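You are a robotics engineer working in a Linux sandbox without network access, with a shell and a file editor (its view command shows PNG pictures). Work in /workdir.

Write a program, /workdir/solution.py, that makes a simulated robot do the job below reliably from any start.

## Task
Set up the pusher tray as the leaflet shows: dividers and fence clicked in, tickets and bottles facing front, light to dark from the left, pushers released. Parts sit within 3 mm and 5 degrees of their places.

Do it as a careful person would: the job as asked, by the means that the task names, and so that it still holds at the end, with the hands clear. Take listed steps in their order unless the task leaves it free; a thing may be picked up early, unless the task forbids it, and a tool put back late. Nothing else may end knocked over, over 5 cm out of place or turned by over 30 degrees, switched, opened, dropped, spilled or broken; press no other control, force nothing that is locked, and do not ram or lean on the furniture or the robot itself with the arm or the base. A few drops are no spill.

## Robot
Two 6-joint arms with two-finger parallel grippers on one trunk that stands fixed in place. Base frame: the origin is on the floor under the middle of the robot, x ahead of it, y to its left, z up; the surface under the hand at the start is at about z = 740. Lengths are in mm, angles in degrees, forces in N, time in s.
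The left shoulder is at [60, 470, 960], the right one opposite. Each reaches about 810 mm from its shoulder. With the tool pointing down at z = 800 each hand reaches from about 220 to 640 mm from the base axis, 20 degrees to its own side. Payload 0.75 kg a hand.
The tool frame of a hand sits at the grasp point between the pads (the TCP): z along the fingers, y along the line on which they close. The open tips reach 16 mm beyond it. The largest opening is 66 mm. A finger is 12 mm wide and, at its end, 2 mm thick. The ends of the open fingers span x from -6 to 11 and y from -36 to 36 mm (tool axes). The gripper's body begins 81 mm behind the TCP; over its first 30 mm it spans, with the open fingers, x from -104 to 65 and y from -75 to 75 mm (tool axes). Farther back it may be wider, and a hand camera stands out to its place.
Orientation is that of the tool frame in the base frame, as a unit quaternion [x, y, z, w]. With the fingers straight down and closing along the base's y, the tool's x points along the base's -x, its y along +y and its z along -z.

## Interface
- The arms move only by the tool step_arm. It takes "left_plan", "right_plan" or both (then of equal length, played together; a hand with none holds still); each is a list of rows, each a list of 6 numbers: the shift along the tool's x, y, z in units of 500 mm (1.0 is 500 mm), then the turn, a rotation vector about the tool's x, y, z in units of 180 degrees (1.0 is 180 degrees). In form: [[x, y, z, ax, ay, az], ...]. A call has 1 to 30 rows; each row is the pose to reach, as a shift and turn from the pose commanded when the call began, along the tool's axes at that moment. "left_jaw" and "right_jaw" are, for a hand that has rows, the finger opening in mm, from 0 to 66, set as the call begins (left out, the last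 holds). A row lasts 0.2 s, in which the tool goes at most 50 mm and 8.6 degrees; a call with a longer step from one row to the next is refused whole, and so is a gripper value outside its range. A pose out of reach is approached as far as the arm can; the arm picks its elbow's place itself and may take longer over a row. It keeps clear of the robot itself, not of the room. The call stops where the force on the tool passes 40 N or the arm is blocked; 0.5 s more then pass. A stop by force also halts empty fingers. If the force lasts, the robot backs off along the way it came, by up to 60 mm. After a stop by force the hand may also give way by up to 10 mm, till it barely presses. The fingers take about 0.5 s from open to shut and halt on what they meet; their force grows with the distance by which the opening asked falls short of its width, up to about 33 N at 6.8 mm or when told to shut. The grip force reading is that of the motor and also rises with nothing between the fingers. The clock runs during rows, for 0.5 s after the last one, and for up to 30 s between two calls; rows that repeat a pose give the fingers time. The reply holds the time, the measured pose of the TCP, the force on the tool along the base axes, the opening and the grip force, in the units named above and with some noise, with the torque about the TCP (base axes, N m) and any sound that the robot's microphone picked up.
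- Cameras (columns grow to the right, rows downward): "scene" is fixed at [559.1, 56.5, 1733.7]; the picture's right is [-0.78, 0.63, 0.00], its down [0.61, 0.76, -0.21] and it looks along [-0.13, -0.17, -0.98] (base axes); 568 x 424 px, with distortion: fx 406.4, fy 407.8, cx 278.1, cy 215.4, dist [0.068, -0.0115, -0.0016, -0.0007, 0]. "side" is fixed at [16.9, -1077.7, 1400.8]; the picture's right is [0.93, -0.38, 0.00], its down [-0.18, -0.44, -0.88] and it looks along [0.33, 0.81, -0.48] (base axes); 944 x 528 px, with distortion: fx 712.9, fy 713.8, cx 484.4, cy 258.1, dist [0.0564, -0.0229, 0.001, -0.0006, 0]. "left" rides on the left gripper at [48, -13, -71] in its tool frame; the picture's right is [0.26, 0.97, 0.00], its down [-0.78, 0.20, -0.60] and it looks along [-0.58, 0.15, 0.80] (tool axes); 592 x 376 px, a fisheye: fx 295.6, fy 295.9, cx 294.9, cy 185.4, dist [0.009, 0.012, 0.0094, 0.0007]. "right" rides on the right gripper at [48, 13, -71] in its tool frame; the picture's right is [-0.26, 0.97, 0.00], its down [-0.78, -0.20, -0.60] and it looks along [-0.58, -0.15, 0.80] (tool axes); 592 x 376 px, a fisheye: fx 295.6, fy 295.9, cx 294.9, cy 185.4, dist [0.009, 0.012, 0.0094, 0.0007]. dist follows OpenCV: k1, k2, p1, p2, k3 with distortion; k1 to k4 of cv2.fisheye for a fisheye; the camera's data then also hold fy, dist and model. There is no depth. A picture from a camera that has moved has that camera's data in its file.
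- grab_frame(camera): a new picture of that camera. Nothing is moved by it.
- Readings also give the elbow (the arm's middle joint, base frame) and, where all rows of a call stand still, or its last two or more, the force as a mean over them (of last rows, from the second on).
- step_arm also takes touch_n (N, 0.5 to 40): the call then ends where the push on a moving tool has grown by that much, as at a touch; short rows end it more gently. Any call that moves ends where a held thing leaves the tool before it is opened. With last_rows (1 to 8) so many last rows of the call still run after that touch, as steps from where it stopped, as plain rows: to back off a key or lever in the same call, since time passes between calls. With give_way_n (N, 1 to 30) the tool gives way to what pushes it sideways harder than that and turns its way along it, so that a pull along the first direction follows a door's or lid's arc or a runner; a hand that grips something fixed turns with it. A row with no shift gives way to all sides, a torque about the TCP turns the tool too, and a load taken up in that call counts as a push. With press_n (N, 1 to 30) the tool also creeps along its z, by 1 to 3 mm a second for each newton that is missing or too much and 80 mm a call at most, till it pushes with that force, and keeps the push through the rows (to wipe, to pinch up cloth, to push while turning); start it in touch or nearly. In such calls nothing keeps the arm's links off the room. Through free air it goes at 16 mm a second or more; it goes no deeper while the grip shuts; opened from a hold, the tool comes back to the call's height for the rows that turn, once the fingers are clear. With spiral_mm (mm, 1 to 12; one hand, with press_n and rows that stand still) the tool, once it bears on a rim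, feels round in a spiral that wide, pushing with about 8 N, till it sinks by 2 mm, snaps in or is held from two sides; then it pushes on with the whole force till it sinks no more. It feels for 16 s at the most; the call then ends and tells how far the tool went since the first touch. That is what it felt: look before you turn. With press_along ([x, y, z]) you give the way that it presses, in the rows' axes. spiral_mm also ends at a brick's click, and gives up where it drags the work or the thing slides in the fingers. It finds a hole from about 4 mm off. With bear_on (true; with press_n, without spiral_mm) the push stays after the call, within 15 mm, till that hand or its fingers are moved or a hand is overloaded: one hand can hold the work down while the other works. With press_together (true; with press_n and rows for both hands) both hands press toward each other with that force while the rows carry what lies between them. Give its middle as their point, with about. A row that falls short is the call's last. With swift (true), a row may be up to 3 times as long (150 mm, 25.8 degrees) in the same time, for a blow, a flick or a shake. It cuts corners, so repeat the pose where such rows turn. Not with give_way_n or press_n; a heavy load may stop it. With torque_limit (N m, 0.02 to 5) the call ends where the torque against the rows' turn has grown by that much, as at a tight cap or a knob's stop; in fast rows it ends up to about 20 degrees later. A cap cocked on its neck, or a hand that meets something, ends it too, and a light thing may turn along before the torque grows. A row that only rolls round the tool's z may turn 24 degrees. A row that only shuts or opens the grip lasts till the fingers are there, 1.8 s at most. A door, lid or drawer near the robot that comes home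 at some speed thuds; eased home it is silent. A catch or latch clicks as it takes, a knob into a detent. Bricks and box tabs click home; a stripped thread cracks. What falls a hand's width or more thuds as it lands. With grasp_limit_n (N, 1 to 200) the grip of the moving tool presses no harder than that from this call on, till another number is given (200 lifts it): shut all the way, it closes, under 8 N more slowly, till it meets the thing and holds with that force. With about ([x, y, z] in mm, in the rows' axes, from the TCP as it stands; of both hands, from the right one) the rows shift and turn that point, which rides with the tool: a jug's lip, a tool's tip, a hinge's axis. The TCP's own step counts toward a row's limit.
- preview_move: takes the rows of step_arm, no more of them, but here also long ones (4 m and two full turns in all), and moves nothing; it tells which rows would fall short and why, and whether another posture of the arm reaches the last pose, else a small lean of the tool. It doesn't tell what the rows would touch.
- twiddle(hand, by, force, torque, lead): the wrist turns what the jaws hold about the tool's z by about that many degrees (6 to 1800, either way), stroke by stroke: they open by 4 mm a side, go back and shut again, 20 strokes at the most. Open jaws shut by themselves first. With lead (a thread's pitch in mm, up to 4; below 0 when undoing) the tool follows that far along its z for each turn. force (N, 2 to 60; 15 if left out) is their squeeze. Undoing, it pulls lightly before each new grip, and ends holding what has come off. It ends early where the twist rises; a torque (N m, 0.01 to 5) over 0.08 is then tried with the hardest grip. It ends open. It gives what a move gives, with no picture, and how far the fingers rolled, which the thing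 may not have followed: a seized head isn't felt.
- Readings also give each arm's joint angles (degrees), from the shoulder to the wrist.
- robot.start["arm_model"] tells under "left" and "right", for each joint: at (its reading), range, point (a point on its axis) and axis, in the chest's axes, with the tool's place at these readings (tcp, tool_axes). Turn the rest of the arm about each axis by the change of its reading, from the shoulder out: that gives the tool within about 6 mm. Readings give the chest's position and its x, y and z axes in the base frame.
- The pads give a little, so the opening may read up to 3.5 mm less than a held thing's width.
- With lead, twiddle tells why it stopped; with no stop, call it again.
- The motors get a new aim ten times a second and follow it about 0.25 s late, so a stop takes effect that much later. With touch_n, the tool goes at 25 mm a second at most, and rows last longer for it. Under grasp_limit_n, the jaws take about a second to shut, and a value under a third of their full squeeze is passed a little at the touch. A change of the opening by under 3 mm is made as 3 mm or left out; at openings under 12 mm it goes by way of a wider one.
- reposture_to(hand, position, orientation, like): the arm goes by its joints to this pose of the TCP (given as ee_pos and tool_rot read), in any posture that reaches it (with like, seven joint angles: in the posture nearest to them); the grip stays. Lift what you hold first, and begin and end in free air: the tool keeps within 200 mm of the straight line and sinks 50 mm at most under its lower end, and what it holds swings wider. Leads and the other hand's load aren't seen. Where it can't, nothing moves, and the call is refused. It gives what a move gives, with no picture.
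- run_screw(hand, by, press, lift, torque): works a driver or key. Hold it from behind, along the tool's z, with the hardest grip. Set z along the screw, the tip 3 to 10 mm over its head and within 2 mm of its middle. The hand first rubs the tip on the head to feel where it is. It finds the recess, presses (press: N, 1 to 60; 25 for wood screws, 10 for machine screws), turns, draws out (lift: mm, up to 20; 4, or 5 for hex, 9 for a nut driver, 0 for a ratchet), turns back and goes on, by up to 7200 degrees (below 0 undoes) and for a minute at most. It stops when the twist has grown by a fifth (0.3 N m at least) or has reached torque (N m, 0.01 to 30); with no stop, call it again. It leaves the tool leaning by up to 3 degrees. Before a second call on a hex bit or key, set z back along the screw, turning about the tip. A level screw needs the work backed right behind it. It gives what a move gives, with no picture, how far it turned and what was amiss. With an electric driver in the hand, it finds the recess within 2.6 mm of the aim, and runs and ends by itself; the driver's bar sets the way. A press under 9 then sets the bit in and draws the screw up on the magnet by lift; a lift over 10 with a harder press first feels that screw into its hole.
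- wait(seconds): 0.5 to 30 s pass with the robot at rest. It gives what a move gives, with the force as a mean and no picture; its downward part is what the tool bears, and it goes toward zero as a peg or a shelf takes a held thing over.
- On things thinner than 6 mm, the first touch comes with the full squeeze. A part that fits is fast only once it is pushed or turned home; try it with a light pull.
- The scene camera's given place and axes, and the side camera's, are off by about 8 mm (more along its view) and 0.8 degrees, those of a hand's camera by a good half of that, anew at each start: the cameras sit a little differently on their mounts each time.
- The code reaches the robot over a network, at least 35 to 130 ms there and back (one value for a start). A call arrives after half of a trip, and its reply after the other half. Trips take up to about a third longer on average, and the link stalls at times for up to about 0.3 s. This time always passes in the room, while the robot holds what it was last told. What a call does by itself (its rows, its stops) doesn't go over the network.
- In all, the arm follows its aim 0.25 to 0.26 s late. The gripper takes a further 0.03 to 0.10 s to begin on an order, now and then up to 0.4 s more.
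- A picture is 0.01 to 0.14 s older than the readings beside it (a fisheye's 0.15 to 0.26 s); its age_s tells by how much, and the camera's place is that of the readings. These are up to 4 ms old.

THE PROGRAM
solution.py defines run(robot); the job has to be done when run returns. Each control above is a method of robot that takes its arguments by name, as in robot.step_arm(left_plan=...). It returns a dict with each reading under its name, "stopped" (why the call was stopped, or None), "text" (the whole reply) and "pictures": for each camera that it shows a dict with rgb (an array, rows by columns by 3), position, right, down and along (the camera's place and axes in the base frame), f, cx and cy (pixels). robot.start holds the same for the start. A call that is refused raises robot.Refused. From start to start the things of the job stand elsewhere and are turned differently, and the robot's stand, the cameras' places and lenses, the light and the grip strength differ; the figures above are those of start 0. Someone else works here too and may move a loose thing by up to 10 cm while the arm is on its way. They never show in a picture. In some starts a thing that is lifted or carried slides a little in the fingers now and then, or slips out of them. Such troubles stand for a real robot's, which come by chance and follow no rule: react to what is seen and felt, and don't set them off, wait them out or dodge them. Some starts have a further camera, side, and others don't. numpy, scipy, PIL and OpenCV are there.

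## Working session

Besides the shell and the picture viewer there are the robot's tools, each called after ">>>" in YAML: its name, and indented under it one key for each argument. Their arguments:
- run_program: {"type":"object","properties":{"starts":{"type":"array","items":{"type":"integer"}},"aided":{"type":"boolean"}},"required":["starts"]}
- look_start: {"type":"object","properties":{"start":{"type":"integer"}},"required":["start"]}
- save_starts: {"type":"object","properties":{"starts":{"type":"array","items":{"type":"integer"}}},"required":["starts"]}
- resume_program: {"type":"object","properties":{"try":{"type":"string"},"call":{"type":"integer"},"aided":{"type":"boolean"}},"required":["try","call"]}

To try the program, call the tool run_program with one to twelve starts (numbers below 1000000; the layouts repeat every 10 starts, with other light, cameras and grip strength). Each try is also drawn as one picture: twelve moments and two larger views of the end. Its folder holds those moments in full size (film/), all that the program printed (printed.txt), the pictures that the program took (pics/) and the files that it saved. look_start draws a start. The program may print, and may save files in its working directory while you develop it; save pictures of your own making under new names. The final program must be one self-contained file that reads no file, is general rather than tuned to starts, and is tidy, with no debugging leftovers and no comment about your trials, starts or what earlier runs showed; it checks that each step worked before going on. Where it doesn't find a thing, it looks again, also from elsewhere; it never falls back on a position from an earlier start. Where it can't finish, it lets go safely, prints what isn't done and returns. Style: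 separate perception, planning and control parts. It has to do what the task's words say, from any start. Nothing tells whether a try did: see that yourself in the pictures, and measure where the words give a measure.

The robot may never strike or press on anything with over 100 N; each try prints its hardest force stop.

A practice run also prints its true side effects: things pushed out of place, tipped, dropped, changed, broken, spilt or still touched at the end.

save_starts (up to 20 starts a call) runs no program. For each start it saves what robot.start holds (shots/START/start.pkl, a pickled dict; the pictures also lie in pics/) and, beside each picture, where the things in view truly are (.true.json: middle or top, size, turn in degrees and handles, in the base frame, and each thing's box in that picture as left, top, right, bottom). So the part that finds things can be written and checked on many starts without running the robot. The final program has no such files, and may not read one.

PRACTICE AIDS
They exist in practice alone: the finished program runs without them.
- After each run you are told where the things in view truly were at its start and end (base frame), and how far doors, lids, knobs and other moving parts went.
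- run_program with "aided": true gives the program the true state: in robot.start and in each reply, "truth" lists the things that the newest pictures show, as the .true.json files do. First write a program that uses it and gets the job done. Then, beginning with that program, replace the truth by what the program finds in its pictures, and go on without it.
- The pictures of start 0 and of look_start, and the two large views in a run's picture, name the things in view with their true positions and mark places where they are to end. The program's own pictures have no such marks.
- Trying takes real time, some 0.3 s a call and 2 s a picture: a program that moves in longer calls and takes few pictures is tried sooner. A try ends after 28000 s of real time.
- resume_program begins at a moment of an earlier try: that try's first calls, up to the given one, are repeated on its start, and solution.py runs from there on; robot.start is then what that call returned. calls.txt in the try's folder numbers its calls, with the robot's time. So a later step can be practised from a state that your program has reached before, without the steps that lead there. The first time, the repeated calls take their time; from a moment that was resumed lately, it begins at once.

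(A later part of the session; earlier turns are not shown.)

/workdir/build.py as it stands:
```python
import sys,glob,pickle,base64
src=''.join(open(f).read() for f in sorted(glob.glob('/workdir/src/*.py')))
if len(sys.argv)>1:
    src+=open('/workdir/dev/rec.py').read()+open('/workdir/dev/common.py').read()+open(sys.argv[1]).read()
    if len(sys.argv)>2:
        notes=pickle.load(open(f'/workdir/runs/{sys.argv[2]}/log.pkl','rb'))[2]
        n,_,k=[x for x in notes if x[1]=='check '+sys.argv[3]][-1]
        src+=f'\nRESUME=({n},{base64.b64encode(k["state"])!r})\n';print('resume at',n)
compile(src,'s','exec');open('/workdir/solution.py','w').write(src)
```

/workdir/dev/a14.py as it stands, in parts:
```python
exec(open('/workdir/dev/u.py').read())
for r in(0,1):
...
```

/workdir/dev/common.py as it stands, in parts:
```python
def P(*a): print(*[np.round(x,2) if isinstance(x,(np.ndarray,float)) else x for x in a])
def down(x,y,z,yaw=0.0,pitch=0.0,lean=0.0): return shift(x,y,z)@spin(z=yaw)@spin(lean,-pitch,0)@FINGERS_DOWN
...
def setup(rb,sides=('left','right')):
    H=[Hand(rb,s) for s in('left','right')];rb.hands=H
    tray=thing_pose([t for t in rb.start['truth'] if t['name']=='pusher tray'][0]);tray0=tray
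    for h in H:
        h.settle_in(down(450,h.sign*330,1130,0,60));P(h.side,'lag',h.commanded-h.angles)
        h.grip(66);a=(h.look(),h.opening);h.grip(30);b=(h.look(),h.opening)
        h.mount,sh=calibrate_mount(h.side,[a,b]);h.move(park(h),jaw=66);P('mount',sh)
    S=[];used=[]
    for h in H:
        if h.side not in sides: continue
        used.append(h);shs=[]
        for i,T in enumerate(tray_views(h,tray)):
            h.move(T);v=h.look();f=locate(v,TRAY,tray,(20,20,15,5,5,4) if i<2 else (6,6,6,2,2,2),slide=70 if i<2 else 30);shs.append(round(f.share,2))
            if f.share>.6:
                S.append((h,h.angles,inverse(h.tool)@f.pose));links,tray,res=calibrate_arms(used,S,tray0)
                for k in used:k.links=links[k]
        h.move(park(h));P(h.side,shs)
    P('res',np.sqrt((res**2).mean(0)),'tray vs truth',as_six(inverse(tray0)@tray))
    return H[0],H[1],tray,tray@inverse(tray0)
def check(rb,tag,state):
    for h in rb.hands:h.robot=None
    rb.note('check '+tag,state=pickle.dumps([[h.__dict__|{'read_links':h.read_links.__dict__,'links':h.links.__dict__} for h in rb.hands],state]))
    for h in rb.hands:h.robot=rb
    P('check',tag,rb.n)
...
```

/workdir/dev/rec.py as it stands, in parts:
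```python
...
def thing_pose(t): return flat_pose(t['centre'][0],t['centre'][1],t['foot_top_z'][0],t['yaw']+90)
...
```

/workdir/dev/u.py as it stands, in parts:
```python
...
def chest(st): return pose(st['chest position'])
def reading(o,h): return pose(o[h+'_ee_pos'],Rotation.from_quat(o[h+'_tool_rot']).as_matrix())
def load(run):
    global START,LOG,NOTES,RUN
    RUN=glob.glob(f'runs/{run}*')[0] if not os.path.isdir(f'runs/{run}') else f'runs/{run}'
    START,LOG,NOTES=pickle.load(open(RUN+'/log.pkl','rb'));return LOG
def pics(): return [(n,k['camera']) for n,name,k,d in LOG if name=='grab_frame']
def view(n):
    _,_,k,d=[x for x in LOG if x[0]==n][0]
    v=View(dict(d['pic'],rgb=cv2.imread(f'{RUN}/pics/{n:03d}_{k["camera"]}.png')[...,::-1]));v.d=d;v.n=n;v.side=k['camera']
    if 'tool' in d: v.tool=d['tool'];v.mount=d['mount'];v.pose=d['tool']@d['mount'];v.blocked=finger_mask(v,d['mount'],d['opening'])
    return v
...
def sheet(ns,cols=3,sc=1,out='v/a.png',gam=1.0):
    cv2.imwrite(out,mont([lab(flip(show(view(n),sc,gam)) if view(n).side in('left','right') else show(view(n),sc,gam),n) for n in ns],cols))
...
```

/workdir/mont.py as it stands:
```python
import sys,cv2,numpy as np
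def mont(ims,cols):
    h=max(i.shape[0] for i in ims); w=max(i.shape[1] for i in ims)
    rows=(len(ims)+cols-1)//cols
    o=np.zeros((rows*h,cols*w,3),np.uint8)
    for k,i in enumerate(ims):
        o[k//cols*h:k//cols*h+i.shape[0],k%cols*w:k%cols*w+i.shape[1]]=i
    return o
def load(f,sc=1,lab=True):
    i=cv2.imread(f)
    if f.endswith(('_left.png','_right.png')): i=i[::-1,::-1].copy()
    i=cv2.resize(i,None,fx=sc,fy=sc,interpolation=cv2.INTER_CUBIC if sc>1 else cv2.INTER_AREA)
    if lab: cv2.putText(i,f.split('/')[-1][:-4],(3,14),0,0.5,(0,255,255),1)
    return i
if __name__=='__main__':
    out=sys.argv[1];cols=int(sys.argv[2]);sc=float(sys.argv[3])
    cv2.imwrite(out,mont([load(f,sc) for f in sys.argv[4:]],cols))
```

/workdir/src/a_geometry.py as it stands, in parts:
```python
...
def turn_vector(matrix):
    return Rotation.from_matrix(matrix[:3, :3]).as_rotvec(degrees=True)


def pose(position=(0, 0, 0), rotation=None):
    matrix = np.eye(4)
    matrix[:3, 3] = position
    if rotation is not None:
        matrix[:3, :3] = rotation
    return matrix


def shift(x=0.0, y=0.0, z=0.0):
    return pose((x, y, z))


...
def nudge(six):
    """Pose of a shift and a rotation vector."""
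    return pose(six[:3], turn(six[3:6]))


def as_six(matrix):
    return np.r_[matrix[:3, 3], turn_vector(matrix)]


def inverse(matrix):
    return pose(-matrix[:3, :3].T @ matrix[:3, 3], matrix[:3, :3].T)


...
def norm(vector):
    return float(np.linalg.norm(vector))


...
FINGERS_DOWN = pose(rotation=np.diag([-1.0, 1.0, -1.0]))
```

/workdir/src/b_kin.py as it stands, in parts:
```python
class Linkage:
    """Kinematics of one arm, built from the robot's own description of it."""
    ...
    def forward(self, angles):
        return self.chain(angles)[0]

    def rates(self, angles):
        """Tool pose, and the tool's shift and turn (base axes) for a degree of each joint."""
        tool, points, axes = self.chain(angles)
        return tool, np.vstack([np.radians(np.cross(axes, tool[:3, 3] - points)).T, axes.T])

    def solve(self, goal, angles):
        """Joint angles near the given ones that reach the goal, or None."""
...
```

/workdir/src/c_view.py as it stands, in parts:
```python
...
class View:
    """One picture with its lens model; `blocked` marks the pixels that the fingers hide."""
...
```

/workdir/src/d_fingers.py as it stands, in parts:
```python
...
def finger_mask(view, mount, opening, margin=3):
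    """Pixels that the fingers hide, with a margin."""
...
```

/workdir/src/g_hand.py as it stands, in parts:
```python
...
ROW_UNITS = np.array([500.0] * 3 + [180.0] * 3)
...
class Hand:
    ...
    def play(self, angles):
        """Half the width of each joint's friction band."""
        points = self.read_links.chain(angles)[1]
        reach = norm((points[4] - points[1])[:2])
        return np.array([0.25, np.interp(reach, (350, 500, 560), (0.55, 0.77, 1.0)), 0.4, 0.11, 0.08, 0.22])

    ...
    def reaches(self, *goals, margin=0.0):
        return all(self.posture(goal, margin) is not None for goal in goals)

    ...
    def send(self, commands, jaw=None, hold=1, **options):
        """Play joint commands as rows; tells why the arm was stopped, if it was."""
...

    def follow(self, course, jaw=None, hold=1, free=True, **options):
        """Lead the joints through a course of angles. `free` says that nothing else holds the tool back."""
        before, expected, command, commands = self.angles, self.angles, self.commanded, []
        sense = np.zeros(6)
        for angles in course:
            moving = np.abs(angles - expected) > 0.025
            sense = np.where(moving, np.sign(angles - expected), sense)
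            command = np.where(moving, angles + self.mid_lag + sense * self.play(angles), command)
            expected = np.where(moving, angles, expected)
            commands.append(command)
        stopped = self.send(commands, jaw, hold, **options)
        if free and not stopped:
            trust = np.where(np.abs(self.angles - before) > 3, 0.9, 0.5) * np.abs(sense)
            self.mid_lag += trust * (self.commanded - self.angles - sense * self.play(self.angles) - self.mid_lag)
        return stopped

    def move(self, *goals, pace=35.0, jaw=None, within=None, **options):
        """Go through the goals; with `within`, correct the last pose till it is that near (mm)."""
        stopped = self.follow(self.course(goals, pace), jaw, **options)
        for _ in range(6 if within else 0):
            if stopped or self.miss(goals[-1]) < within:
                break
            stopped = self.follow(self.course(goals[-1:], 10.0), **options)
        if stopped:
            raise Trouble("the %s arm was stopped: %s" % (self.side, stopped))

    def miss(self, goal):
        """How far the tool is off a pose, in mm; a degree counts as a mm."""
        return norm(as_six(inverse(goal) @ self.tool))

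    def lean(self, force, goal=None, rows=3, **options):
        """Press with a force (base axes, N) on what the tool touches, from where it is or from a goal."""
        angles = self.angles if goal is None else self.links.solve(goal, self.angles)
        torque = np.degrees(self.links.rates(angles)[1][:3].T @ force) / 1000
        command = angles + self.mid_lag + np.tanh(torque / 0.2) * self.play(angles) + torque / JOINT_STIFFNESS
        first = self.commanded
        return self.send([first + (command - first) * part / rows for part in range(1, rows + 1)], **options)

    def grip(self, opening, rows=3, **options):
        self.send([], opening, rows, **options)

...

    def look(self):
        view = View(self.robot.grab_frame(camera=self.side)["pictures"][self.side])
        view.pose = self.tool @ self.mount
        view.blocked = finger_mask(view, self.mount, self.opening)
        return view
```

View /workdir/v/a.png

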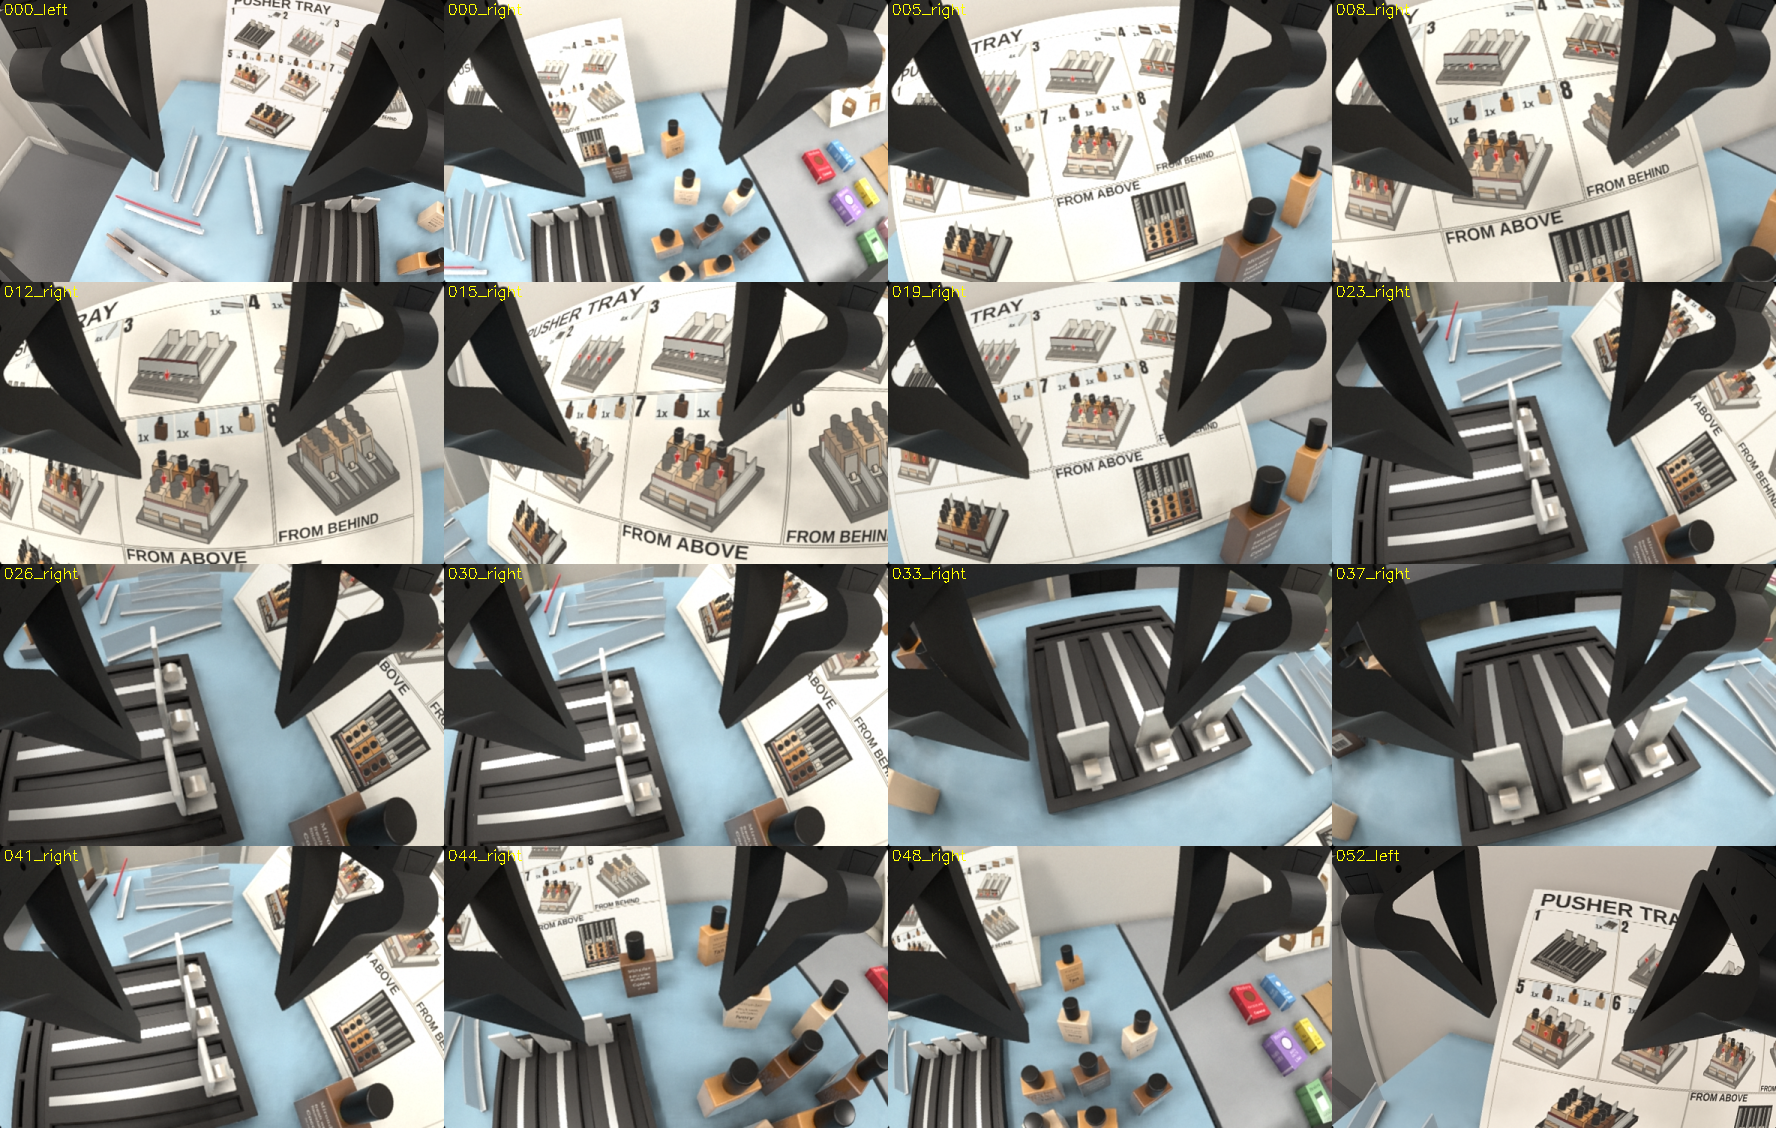

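```bash
cd /workdir && ls runs/006_start0/pics/*.png | xargs -n1 basename | tr '\n' ' '; head -14 runs/006_start0/calls.txt; tail -3 runs/006_start0/calls.txt
```

```text
000_left.png 000_right.png 000_scene.png 000_side.png 003_left.png 005_left.png 010_right.png 012_right.png 016_left.png 019_left.png 021_left.png 023_left.png 026_left.png 028_left.png 031_left.png 033_left.png 036_left.png 040_right.png 042_right.png 045_right.png 047_right.png 050_right.png 052_right.png 055_right.png 057_right.png 060_right.png 065_left.png 070_left.png 079_left.png 089_left.png 091_left.png 093_left.png 1 2.0 s reposture_to
2 3.2 s step_arm
3 3.2 s grab_frame
4 4.6 s step_arm
5 4.6 s grab_frame
6 7.9 s step_arm
7 9.7 s reposture_to
8 10.9 s step_arm
9 11.0 s grab_frame
10 12.4 s step_arm
11 12.4 s grab_frame
12 15.7 s step_arm
13 19.1 s step_arm
14 19.2 s grab_frame
75 109.7 s grab_frame
76 111.9 s step_arm
77 112.0 s grab_frame
```

```bash
cd /workdir && python3 - <<'E'
s=open('dev/u.py').read()
s=s.replace("START,LOG,NOTES=pickle.load(open(RUN+'/log.pkl','rb'));return LOG","""START,LOG,NOTES=pickle.load(open(RUN+'/log.pkl','rb'))
    global FILES
    fs=sorted(glob.glob(RUN+'/pics/*.png'),key=lambda f:int(os.path.basename(f).split('_')[0]));ns=[n for n,_ in pics()];FILES=dict(zip(ns[::-1],fs[::-1]))
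    return LOG""").replace("""cv2.imread(f'{RUN}/pics/{n:03d}_{k["camera"]}.png')""","cv2.imread(FILES[n])")
open('dev/u.py','w').write(s)
exec(open('/workdir/dev/u.py').read())
load('006');sheet([n for n,_ in pics()][-6:],3)
E
```

```text
(no output)
```

View /workdir/v/a.png

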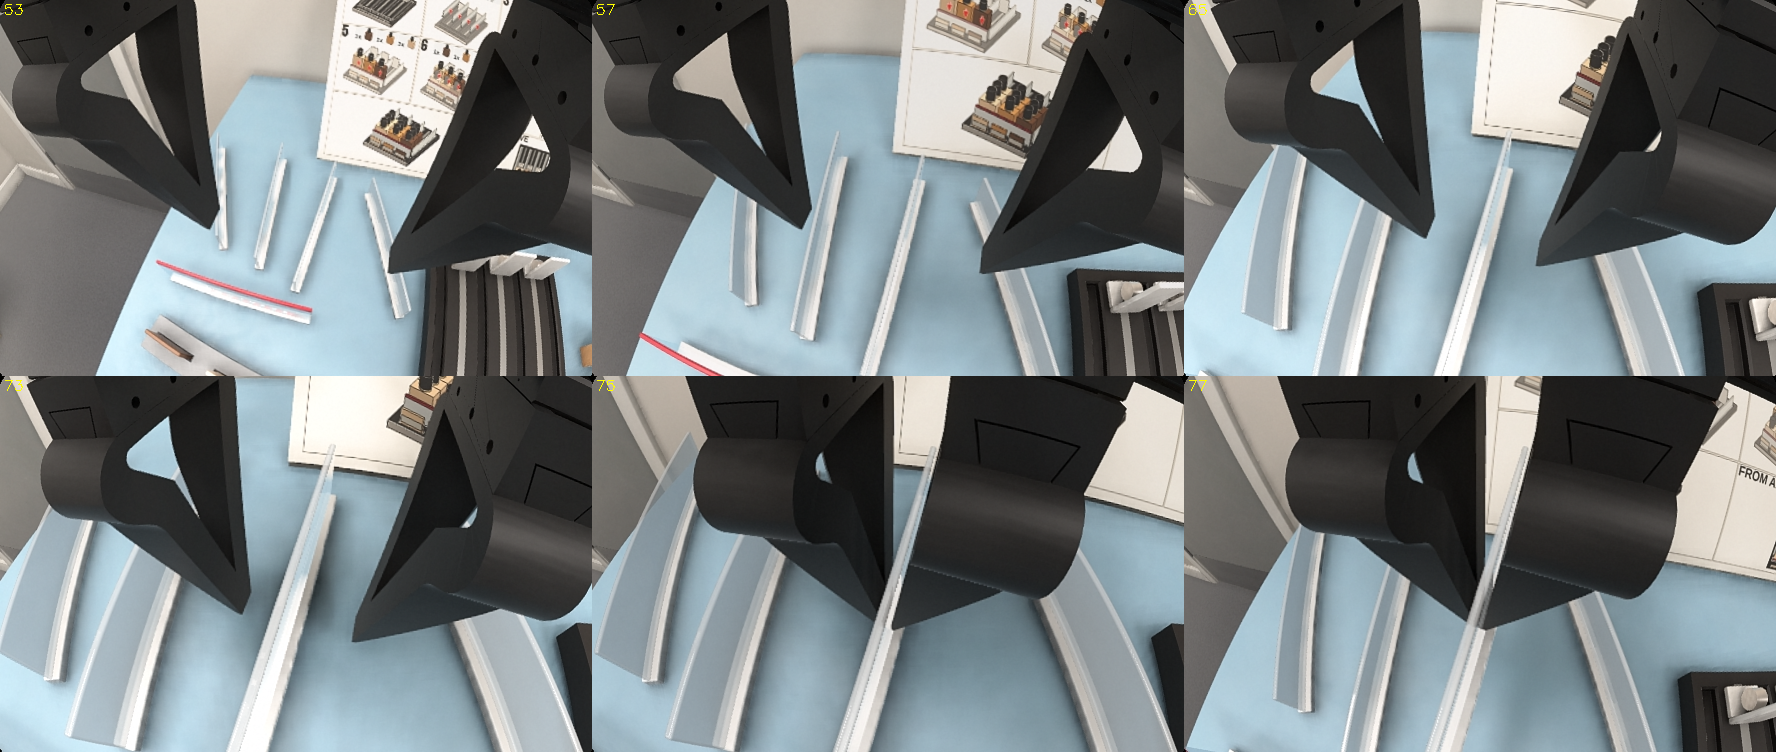

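```bash
cd /workdir && cat >> dev/u.py <<'E'
def lags(h='left',T=None):
    K=Linkage(START['arm_model'][h],chest(START));q=K.home.copy();T=K.home_tool if T is None else T;out=[]
    for n,name,k,d in LOG:
        if name=='reposture_to' and k['hand']==h: T=pose(k['position'],Rotation.from_quat(k['orientation']).as_matrix())
        elif name=='step_arm' and h+'_plan' in k: T=T@nudge(np.array(k[h+'_plan'][-1])*ROW_UNITS)
        else: continue
        qm=np.array(d[h+'_joint angles'])[K.moving]
        if d['stopped']: T=reading(d,h)
        qc=K.solve(T,qm);out.append((n,qc,qm,d))
    return out
E
python3 - <<'E'
exec(open('/workdir/dev/u.py').read())
load('006');o=lags()
for a,b in zip(o,o[1:]):
    if b[0]>50: print(b[0],'dcmd',b[1]-a[1],'dq',b[2]-a[2],'lag',b[1]-b[2])
m,log=pickle.load(open('runs/005_start0/log.pkl','rb'))
K=Linkage(m['left'],pose((0,0,960)))
for a,b in zip(log,log[1:]):
    if b[0]=='still': print(b[0],np.array(b[2]['left_joint angles'])[K.moving]-np.array(a[2]['left_joint angles'])[K.moving])
for a,b in list(zip(log,log[1:]))[:30]:
    print(b[0],b[1]['left']-np.array(b[2]['left_joint angles'])[K.moving])
E
```

```text
52 dcmd [ 31.02  36.57 -27.75   0.53  -6.98  30.56] dq [ 30.6  36.1 -27.7   0.8  -7.   30.3] lag [ 0.22 -0.33 -1.09 -0.03  0.16  0.06]
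54 dcmd [ -8.15  17.    -7.72  -0.4  -10.04 -12.09] dq [ -7.8  17.1  -7.8  -0.3  -9.8 -11.7] lag [-0.14 -0.43 -1.01 -0.13 -0.08 -0.33]
55 dcmd [ 0.63 -1.92  0.87  0.   -0.06  0.47] dq [ 0.1 -0.1 -0.1  0.   0.2  0. ] lag [ 0.39 -2.25 -0.04 -0.13 -0.34  0.13]
56 dcmd [ 0.02 -0.09  0.08 -0.   -0.14  0.01] dq [0. 0. 0. 0. 0. 0.] lag [ 0.41 -2.35  0.04 -0.13 -0.48  0.15]
58 dcmd [-2.24 11.16 -7.36  0.   -3.01 -2.16] dq [-1.7  9.  -5.7 -0.1 -3.7 -1.8] lag [-0.13 -0.19 -1.62 -0.03  0.21 -0.22]
59 dcmd [-0.    0.3  -0.68  0.22  0.66  0.48] dq [ 0.   0.3 -0.7  0.   0.2  0.1] lag [-0.13 -0.19 -1.6   0.19  0.67  0.17]
60 dcmd [-0.    0.02 -0.04  0.06  0.17  0.  ] dq [ 0.   0.1 -0.4  0.   0.6  0.1] lag [-0.13 -0.27 -1.24  0.24  0.23  0.07]
61 dcmd [-0.   -1.89  0.95  0.06 -0.29 -0.45] dq [0.  0.  0.  0.  0.  0.1] lag [-0.13 -2.16 -0.29  0.3  -0.06 -0.48]
62 dcmd [-0.   -0.03  0.17  0.05 -0.12 -0.11] dq [ 0.  -0.1  0.   0.   0.   0. ] lag [-0.13 -2.09 -0.12  0.35 -0.18 -0.58]
63 dcmd [ 0.   -0.    0.16  0.05 -0.12 -0.11] dq [ 0.   0.   0.5  0.1 -0.4 -0.5] lag [-0.13 -2.09 -0.46  0.31  0.09 -0.19]
64 dcmd [ 0.   -0.   -0.88 -0.    0.24  0.58] dq [ 0.  -0.1 -0.5  0.1  0.3  0.1] lag [-0.13 -1.99 -0.84  0.21  0.03  0.3 ]
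66 dcmd [-0.    5.32  1.81 -0.2  -4.56  0.12] dq [ 0.   4.   1.1  0.  -4.3  0. ] lag [-0.13 -0.67 -0.14  0.   -0.23  0.42]
67 dcmd [ 0.   -2.16  0.06 -0.06 -0.14  0.11] dq [ 0.  -0.6  0.2  0.1 -0.3  0. ] lag [-0.13 -2.22 -0.28 -0.16 -0.07  0.52]
68 dcmd [-0.    1.97 -0.84 -0.1   0.23  0.11] dq [ 0.   0.3 -0.2 -0.3  0.1  0.2] lag [-0.13 -0.55 -0.92  0.04  0.05  0.43]
69 dcmd [ 0.   -1.87  0.84  0.27 -0.    0.  ] dq [ 0.  -0.2  0.4  0.1 -0.2  0. ] lag [-0.13 -2.22 -0.48  0.21  0.25  0.43]
70 dcmd [ 0.5   1.9  -0.95  0.    0.01 -0.  ] dq [ 0.1  0.2 -0.2  0.  -0.1  0.2] lag [ 0.27 -0.52 -1.23  0.21  0.36  0.23]
71 dcmd [-0.55 -1.87 -0.06  0.    0.16 -0.43] dq [ 0.   0.  -0.6  0.1  0.5 -0.1] lag [-0.28 -2.39 -0.69  0.11  0.02 -0.1 ]
72 dcmd [-0.04 -0.04  1.04 -0.22 -0.25 -0.04] dq [-0.1 -0.4  1.   0.1 -0.7 -0.3] lag [-0.23 -2.03 -0.65 -0.2   0.47  0.15]
74 dcmd [-0.  0. -0.  0.  0. -0.] dq [ 0.   0.  -0.1 -0.2  0.6  0.2] lag [-0.23 -2.03 -0.55 -0.   -0.13 -0.05]
76 dcmd [ 0.48 -5.41 -3.08 -0.    7.96  0.07] dq [-0.1 -5.5 -2.2  0.1  7.3  0. ] lag [ 0.36 -1.93 -1.43 -0.1   0.53  0.02]
still [ 0.   0.1 -0.1  0.   0.   0. ]
still [ 0.   0.3 -0.3  0.   0.4  0.2]
still [ 0.   0.  -0.1 -0.1  0.1  0. ]
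still [ 0.   0.   0.   0.  -0.1  0. ]
still [0.  0.1 0.  0.  0.  0. ]
still [ 0.   0.   0.  -0.1  0.   0. ]
still [ 0.   0.   0.1 -0.1  0.   0. ]
still [ 0.  -0.1 -0.1  0.  -0.1  0. ]
still [ 0.   0.1 -0.1  0.   0.   0. ]
still [0.  0.  0.  0.1 0.  0. ]
still [ 0.   0.   0.  -0.1  0.   0. ]
still [ 0.   0.   0.   0.  -0.1  0. ]
still [0. 0. 0. 0. 0. 0.]
still [ 0.  -0.1  0.1 -0.3  0.   0. ]
still [ 0.  -0.1 -0.1  0.   0.   0. ]
ramp [ 0.11 -0.23 -0.12 -0.17  0.18  0.14]
ramp [ 0.41  0.17 -0.42 -0.07  0.48  0.44]
ramp [ 0.41  0.47 -0.72 -0.17  0.28  0.64]
ramp [ 0.41  0.67 -0.52 -0.17  0.18  0.34]
ramp [ 0.21  0.87 -0.72 -0.17  0.48  0.14]
ramp [ 0.51  0.67 -0.42 -0.27  0.08  0.44]
ramp [ 0.41  0.77 -0.62 -0.07  0.38  0.44]
ramp [ 0.41  0.67 -0.52 -0.07  0.18  0.54]
ramp [ 0.41  0.87 -0.72 -0.07  0.38  0.64]
ramp [ 0.31  0.67 -0.42 -0.17  0.08  0.24]
ramp [ 0.01  0.37 -0.12 -0.37 -0.12  0.04]
ramp [-0.19  0.07  0.18 -0.47 -0.12  0.14]
ramp [-0.19 -0.23  0.28 -0.47 -0.02  0.04]
ramp [-0.29 -0.43  0.08 -0.07  0.28 -0.06]
ramp [-0.19 -0.63  0.18 -0.37 -0.02 -0.26]
ramp [-0.19 -0.53  0.18 -0.37 -0.02  0.24]
ramp [-0.09 -0.63  0.38 -0.57 -0.02  0.24]
ramp [-0.09 -0.43  0.08 -0.67  0.18  0.24]
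ramp [-0.29 -0.63  0.28 -0.17  0.08 -0.06]
ramp [-0.09 -0.63  0.18 -0.37  0.18  0.14]
ramp [-0.09 -0.53  0.08 -0.57  0.18  0.04]
ramp [-0.29 -0.33 -0.02 -0.37  0.28 -0.26]
ramp [-0.19 -0.43  0.08 -0.57  0.28 -0.06]
ramp [-0.29 -0.43  0.08 -0.27  0.28  0.04]
ramp [-0.19 -0.43  0.08 -0.57 -0.02  0.14]
ramp [-0.29 -0.43  0.08 -0.27 -0.02 -0.06]
ramp [-0.19 -0.43  0.08 -0.57 -0.02  0.04]
ramp [-0.19 -0.43  0.18 -0.37 -0.02 -0.16]
ramp [-0.09 -0.33  0.18 -0.67 -0.12 -0.06]
ramp [-0.19 -0.33 -0.02 -0.37  0.08  0.14]
```

```bash
cd /workdir && python3 - <<'E'
exec(open('/workdir/dev/u.py').read())
for run in('005_start0','005_start1'):
  m,log=pickle.load(open(f'runs/{run}/log.pkl','rb'))
  for h in('left','right'):
    K=Linkage(m[h],pose((0,0,960)))
    QC=np.array([l[1][h] for l in log]);Q=np.array([np.array(l[2][h+'_joint angles'])[K.moving] for l in log]);tag=np.array([l[0] for l in log])
    seg=np.cumsum(tag=='far');dq=np.r_[np.zeros((1,6)),np.diff(Q,axis=0)];lag=QC-Q;E=np.full(lag.shape,np.nan)
    for s in(1,2,3):
        for j in range(6):
            for sg in(1,-1):
                i=(seg==s)&(dq[:,j]*sg>.15)&(tag!='far')&(tag!='still');E[i,j]=lag[i,j]-np.median(lag[i,j])
    ok=~np.isnan(E).any(1);print(run,h,ok.sum(),np.nanstd(E,0));print(np.corrcoef(E[ok].T))
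    C=np.array([K.rates(q)[1]@e for q,e in zip(Q[ok],E[ok])]);print('cart',C.std(0))
    T=[K.forward(q) for q in QC[ok]]
    for nm,var in(('q',QC[ok]),('rv',np.array([turn_vector(t@FINGERS_DOWN) for t in T])),('rvabs',np.array([turn_vector(t) for t in T]))):
        for j in range(var.shape[1]):
            per=np.linspace(.2,2,2000);y=E[ok,j] if nm=='q' else C[:,3+j]
            A=np.abs(np.exp(2j*np.pi*var[:,j][None]/per[:,None])@y)/np.sqrt((y**2).sum());print(nm,j,round(per[A.argmax()],3),round(A.max(),1),end=' | ')
        print()
E
```

```text
005_start0 left 58 [0.11 0.16 0.2  0.15 0.2  0.19]
[[ 1.    0.05 -0.01 -0.53  0.06  0.61]
 [ 0.05  1.   -0.35 -0.06  0.34  0.01]
 [-0.01 -0.35  1.   -0.08 -0.58  0.11]
 [-0.53 -0.06 -0.08  1.    0.05 -0.61]
 [ 0.06  0.34 -0.58  0.05  1.   -0.08]
 [ 0.61  0.01  0.11 -0.61 -0.08  1.  ]]
cart [0.87 0.87 1.72 0.21 0.2  0.15]
q 0 0.236 2.5 | q 1 0.447 2.5 | q 2 0.682 2.2 | q 3 1.249 2.6 | q 4 1.833 2.2 | q 5 0.752 2.0 | 
rv 0 0.315 2.1 | rv 1 0.313 2.4 | rv 2 1.04 2.4 | 
rvabs 0 0.315 1.9 | rvabs 1 0.312 2.5 | rvabs 2 0.277 1.9 | 
005_start0 right 62 [0.1  0.24 0.19 0.14 0.17 0.2 ]
[[ 1.   -0.06  0.21 -0.38 -0.1   0.38]
 [-0.06  1.   -0.36  0.1   0.53 -0.15]
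 [ 0.21 -0.36  1.   -0.27 -0.65  0.19]
 [-0.38  0.1  -0.27  1.    0.1  -0.5 ]
 [-0.1   0.53 -0.65  0.1   1.   -0.14]
 [ 0.38 -0.15  0.19 -0.5  -0.14  1.  ]]
cart [0.7  0.66 1.6  0.2  0.21 0.18]
q 0 0.28 2.2 | q 1 0.258 2.1 | q 2 1.036 2.3 | q 3 0.207 2.0 | q 4 0.539 2.4 | q 5 0.912 2.2 | 
rv 0 0.48 1.8 | rv 1 1.39 1.8 | rv 2 1.053 2.1 | 
rvabs 0 0.222 2.0 | rvabs 1 0.467 2.0 | rvabs 2 0.357 1.9 | 
005_start1 left 55 [0.11 0.14 0.22 0.15 0.19 0.2 ]
[[ 1.   -0.15  0.14 -0.48 -0.17  0.41]
 [-0.15  1.   -0.81  0.15  0.66 -0.18]
 [ 0.14 -0.81  1.   -0.14 -0.84  0.12]
 [-0.48  0.15 -0.14  1.    0.19 -0.53]
 [-0.17  0.66 -0.84  0.19  1.   -0.18]
 [ 0.41 -0.18  0.12 -0.53 -0.18  1.  ]]
cart [0.66 0.68 0.67 0.12 0.15 0.16]
q 0 0.404 2.5 | q 1 0.275 3.0 | q 2 0.327 2.7 | q 3 0.406 2.1 | q 4 0.931 2.0 | q 5 1.285 2.9 | 
rv 0 0.235 2.0 | rv 1 1.367 2.8 | rv 2 0.259 2.2 | 
rvabs 0 2.0 2.1 | rvabs 1 1.358 2.8 | rvabs 2 0.313 2.0 | 
005_start1 right 51 [0.1  0.13 0.17 0.16 0.17 0.18]
[[ 1.    0.03  0.02 -0.51 -0.1   0.55]
 [ 0.03  1.   -0.51 -0.18  0.42  0.11]
 [ 0.02 -0.51  1.    0.12 -0.42 -0.09]
 [-0.51 -0.18  0.12  1.    0.2  -0.4 ]
 [-0.1   0.42 -0.42  0.2   1.   -0.16]
 [ 0.55  0.11 -0.09 -0.4  -0.16  1.  ]]
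cart [0.82 0.72 0.91 0.14 0.17 0.15]
q 0 0.511 2.2 | q 1 0.87 2.8 | q 2 0.427 2.6 | q 3 0.236 1.9 | q 4 0.295 2.0 | q 5 0.261 2.2 | 
rv 0 0.216 2.3 | rv 1 0.287 2.7 | rv 2 0.593 2.3 | 
rvabs 0 0.263 1.7 | rvabs 1 0.288 2.9 | rvabs 2 0.337 2.5 | 
```

```bash
cd /workdir && python3 - <<'E'
s=open('src/g_hand.py').read()
a=s.index('    def follow(');b=s.index('    def move(')
s=s[:a]+'''    def follow(self, course, jaw=None, hold=1, free=True, **options):
        """Lead the joints through a course of angles. `free` says that nothing else holds the tool back."""
        steps = np.diff([self.angles] + course, axis=0)
        travel = np.abs(steps).sum(axis=0)
        senses = np.sign(steps) * (travel > 0.06)
        stopped = self.send([angles + self.mid_lag + sense * self.play(angles)
                             for angles, sense in zip(course, senses)], jaw, hold, **options)
        if free and not stopped:
            surprise = self.commanded - self.angles - senses[-1] * self.play(self.angles) - self.mid_lag
            self.mid_lag += (0.7 if travel.max() > 10 else 0.3) * np.abs(senses[-1]) * surprise
        return stopped

'''+s[b:]
s=s.replace("range(6 if within else 0)","range(4 if within else 0)")
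s=s.replace('''        """How far the tool is off a pose, in mm; a degree counts as a mm."""
        return norm(as_six(inverse(goal) @ self.tool))''','''        """How far the tool is off a pose, in mm; height counts less, and a degree as a mm."""
        tool = self.tool
        return norm(np.r_[(tool - goal)[:3, 3] * (1, 1, 0.4), turn_vector(inverse(goal) @ tool)])''')
s=s.replace('''    def look(self):
        view = View(self.robot.grab_frame(camera=self.side)["pictures"][self.side])
        view.pose = self.tool @ self.mount
        view.blocked = finger_mask(view, self.mount, self.opening)
''','''    def look(self, masked=True):
        view = View(self.robot.grab_frame(camera=self.side)["pictures"][self.side])
        view.pose = self.tool @ self.mount
        if masked:
            view.blocked = finger_mask(view, self.mount, self.opening)
''')
open('src/g_hand.py','w').write(s)
s=open('dev/common.py').read()
s=s.replace("a=(h.look(),h.opening)","a=(h.look(False),h.opening)").replace("b=(h.look(),h.opening)","b=(h.look(False),h.opening)")
open('dev/common.py','w').write(s)
E
cat > dev/e1.py <<'E'
def tell(rb,h,tag,part=None,g=None):
    o=rb.last;ex={a:b for a,b in o.items() if not a.startswith(('left','right','chest','time','stopped','text','pictures','truth'))}
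    P(rb.n,tag,as_six(inverse(g)@h.tool@part) if part is not None else '',h.force,h.opening,o.get('stopped') or '',ex or '')
def experiment(rb):
    L,R,tray,W=setup(rb)
    check(rb,'cal',(tray,W))
    D=sorted([W@thing_pose(t) for t in rb.truth if t['name']=='lane divider'],key=lambda T:T[1,3])
    d=D[0];G=down(0,0,36,0,20)
    L.move(down(380,150,950),d@shift(-40,0,90)@G,jaw=40);L.look()
    L.move(d@shift(z=40)@G,within=1.2);L.look()
    L.move(d@G,pace=8,within=1.5);L.look();P(L.miss(d@G))
    L.grip(0,6);P(L.opening,L.squeeze);L.look();part=inverse(G);P(as_six(inverse(d)@L.tool@part))
    L.move(d@shift(z=70)@G,pace=10);P(L.opening,L.squeeze);L.look()
    g=tray@shift(17,78,18)
    L.move(g@shift(z=70)@G);L.look()
    L.move(g@shift(z=8)@G,pace=10,within=1);L.look()
    for p in ((-10,-90,130,90,20),(-90,-70,130,50,10),(10,-70,90,80,25)):
        T=tray@down(*p)
        if R.reaches(T): R.move(tray@down(p[0],p[1]-40,200,p[3],p[4]),T);R.look()
    check(rb,'over',(tray,W,G,g))
    for z in(4,1,-2,-4,-6,-8):
        L.move(g@shift(z=z)@G,pace=2,free=z>0);tell(rb,L,z,part,g)
    L.look();R.look()
    for F in(4,8,12,16,20,25):
        L.lean(np.array([0,0,-F]),hold=3);tell(rb,L,F,part,g);P([t['centre'] for t in rb.truth if 'div' in t['name'] or 'tray' in t['name']])
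    L.look();R.look()
    L.lean(np.zeros(3));tell(rb,L,0,part,g)
    L.grip(20);L.move(g@shift(z=60)@G,pace=10);L.look();R.look()
E
python3 build.py dev/e1.py
```

```text
(no output)
```

>>> run_program:
  starts: [0]
  aided: true

```text
start 0: the program ran to its end; ended at 141 s after 97 calls; force stops 2, the hardest at 41 N; side effects: none; picture: runs/007_start0/film.png
truly, at the start (base frame, mm): pusher tray middle [392.0, -78.0, 749.0], turned -89.0 degrees; ivory price ticket middle [304.0, 185.0, 766.0], turned -102.0 degrees; flat ivory foundation bottle middle [321.0, -238.0, 787.0], turned -72.0 degrees; flat ivory foundation bottle middle [421.0, -391.0, 787.0], turned -77.0 degrees; flat ivory foundation bottle middle [468.0, -303.0, 787.0], turned -112.0 degrees; tan price ticket middle [290.0, 117.0, 766.0], turned -102.0 degrees; flat tan foundation bottle middle [316.0, -303.0, 787.0], turned -100.0 degrees; flat tan foundation bottle middle [377.0, -241.0, 787.0], turned -86.0 degrees; flat tan foundation bottle middle [591.0, -313.0, 787.0], turned -78.0 degrees; cocoa price ticket middle [319.0, 254.0, 766.0], turned -102.0 degrees; flat cocoa foundation bottle middle [332.0, -377.0, 787.0], turned -74.0 degrees; flat cocoa foundation bottle middle [380.0, -310.0, 787.0], turned -77.0 degrees; flat cocoa foundation bottle middle [554.0, -189.0, 787.0], turned -91.0 degrees; lane divider middle [514.0, 277.0, 759.0], turned -67.0 degrees; lane divider middle [507.0, 207.0, 759.0], turned -84.0 degrees; lane divider middle [492.0, 149.0, 759.0], turned -95.0 degrees
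truly, at the end (base frame, mm): pusher tray middle [392.0, -78.0, 749.0], turned -89.0 degrees; ivory price ticket middle [304.0, 185.0, 766.0], turned -102.0 degrees; flat ivory foundation bottle middle [321.0, -238.0, 787.0], turned -72.0 degrees; flat ivory foundation bottle middle [421.0, -391.0, 787.0], turned -77.0 degrees; flat ivory foundation bottle middle [468.0, -303.0, 787.0], turned -112.0 degrees; tan price ticket middle [290.0, 117.0, 766.0], turned -102.0 degrees; flat tan foundation bottle middle [316.0, -303.0, 787.0], turned -100.0 degrees; flat tan foundation bottle middle [377.0, -241.0, 787.0], turned -86.0 degrees; flat tan foundation bottle middle [591.0, -313.0, 787.0], turned -78.0 degrees; cocoa price ticket middle [319.0, 254.0, 766.0], turned -102.0 degrees; flat cocoa foundation bottle middle [332.0, -377.0, 787.0], turned -74.0 degrees; flat cocoa foundation bottle middle [380.0, -310.0, 787.0], turned -77.0 degrees; flat cocoa foundation bottle middle [554.0, -189.0, 787.0], turned -91.0 degrees; lane divider middle [514.0, 277.0, 759.0], turned -67.0 degrees; lane divider middle [507.0, 207.0, 759.0], turned -84.0 degrees; lane divider middle [408.0, 1.0, 771.0], turned -89.0 degrees
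left lag [-0.35 -1.09 -0.14 -0.5  -0.24  0.11]
mount 0.99
right lag [-0.32 -1.11  0.1  -0.76 -0.56  0.73]
mount 1.0
left [0.9, 0.83, 0.98, 0.95, 0.95, 0.95, 0.96, 0.95, 0.87]
right [0.67, 0.68, 0.79, 0.84, 1.0, 0.88, 0.91, 0.92, 0.95]
res [5.43 0.92 0.62 0.26 0.33 0.16] tray vs truth [11.8  11.94  0.    0.    0.    1.57]
check cal 51
1.44
1.8 33.3
[-0.48  1.1  -1.52  0.52  0.15  0.01]
1.8 32.9
check over 76
77 4 [ 0.77 -1.08  4.07 -0.35 -0.25  0.06] [1.2 0.4 2.8] 1.8  
78 1 [ 0.5  -1.07  1.5  -0.04 -0.05  0.01] [-4.   5.9  1.8] 1.8  
79 -2 [ 0.48  0.09 -2.01  0.02 -0.17 -0.02] [ 0.8 -0.2  3.4] 1.8  
80 -4 [ 0.13  0.6  -4.46  0.15 -0.    0.03] [-5.5  9.1  2.1] 1.8  
81 -6 [-0.05  0.4  -6.23  0.19  0.04 -0.01] [-5.4  8.8  3.2] 1.8  
82 -8 [ 0.68 -0.63 -6.32 -0.08 -0.15 -0.18] [ 2.7 -5.8  6.9] 1.8  
85 4 [ 1.01 -0.62 -6.64 -0.04 -0.37 -0.32] [-1.07  0.96 12.55] 1.8  
[[392.0, -78.0, 749.0], [514.0, 277.0, 759.0], [507.0, 207.0, 759.0], [408.0, 0.0, 772.0]]
86 8 [ 0.8  -0.28 -7.88  0.12 -0.38 -0.19] [ 2.59 -4.09 19.62] 1.8  {'heard': 'snap'}
[[392.0, -78.0, 749.0], [514.0, 277.0, 759.0], [507.0, 207.0, 759.0], [408.0, 1.0, 771.0]]
87 12 [ 0.78 -0.3  -7.91  0.06 -0.39 -0.22] [ 2.95 -4.77 28.37] 1.8  
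[[392.0, -78.0, 749.0], [514.0, 277.0, 759.0], [507.0, 207.0, 759.0], [408.0, 1.0, 771.0]]
88 16 [ 0.81 -0.29 -8.23  0.1  -0.45 -0.19] [-3.46  6.11 34.43] 1.8  
[[392.0, -78.0, 749.0], [514.0, 277.0, 759.0], [507.0, 207.0, 759.0], [408.0, 1.0, 771.0]]
89 20 [ 0.68  0.2  -7.29  0.15 -0.44 -0.16] [-2.4  4.4  1.1] 1.8 stopped in row 4 (left hand): the force on the tool passed its limit at 41 N (the readings are from after the stop); the commanded pose is now the measured one {'stops so far': '1, the hardest at 41 N'}
[[392.0, -78.0, 749.0], [514.0, 277.0, 759.0], [507.0, 207.0, 759.0], [408.0, 1.0, 771.0]]
90 25 [ 0.71  0.23 -7.49  0.31 -0.4  -0.07] [-0.02  3.63 38.51] 1.8 stopped in row 5 (left hand): the force on the tool passed its limit at 40 N (the readings are from after the stop); the commanded pose is now the measured one {'stops so far': '2, the hardest at 41 N'}
[[392.0, -78.0, 749.0], [514.0, 277.0, 759.0], [507.0, 207.0, 759.0], [408.0, 1.0, 771.0]]
93 0 [ 0.66  0.48 -7.22  0.42 -0.31 -0.13] [-2.2  3.5 -9.2] 1.8  {'stops so far': '2, the hardest at 41 N'}
```

```bash
cd /workdir && python3 - <<'E'
exec(open('/workdir/dev/u.py').read())
load('007');print(pics());sheet([n for n,_ in pics()][-15:],3)
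E
```

```text
[(3, 'left'), (5, 'left'), (9, 'right'), (11, 'right'), (14, 'left'), (16, 'left'), (18, 'left'), (20, 'left'), (22, 'left'), (24, 'left'), (26, 'left'), (28, 'left'), (30, 'left'), (33, 'right'), (35, 'right'), (37, 'right'), (39, 'right'), (41, 'right'), (43, 'right'), (45, 'right'), (47, 'right'), (49, 'right'), (53, 'left'), (56, 'left'), (58, 'left'), (60, 'left'), (62, 'left'), (64, 'left'), (70, 'left'), (72, 'right'), (74, 'right'), (76, 'right'), (83, 'left'), (84, 'right'), (91, 'left'), (92, 'right'), (96, 'left'), (97, 'right')]
```

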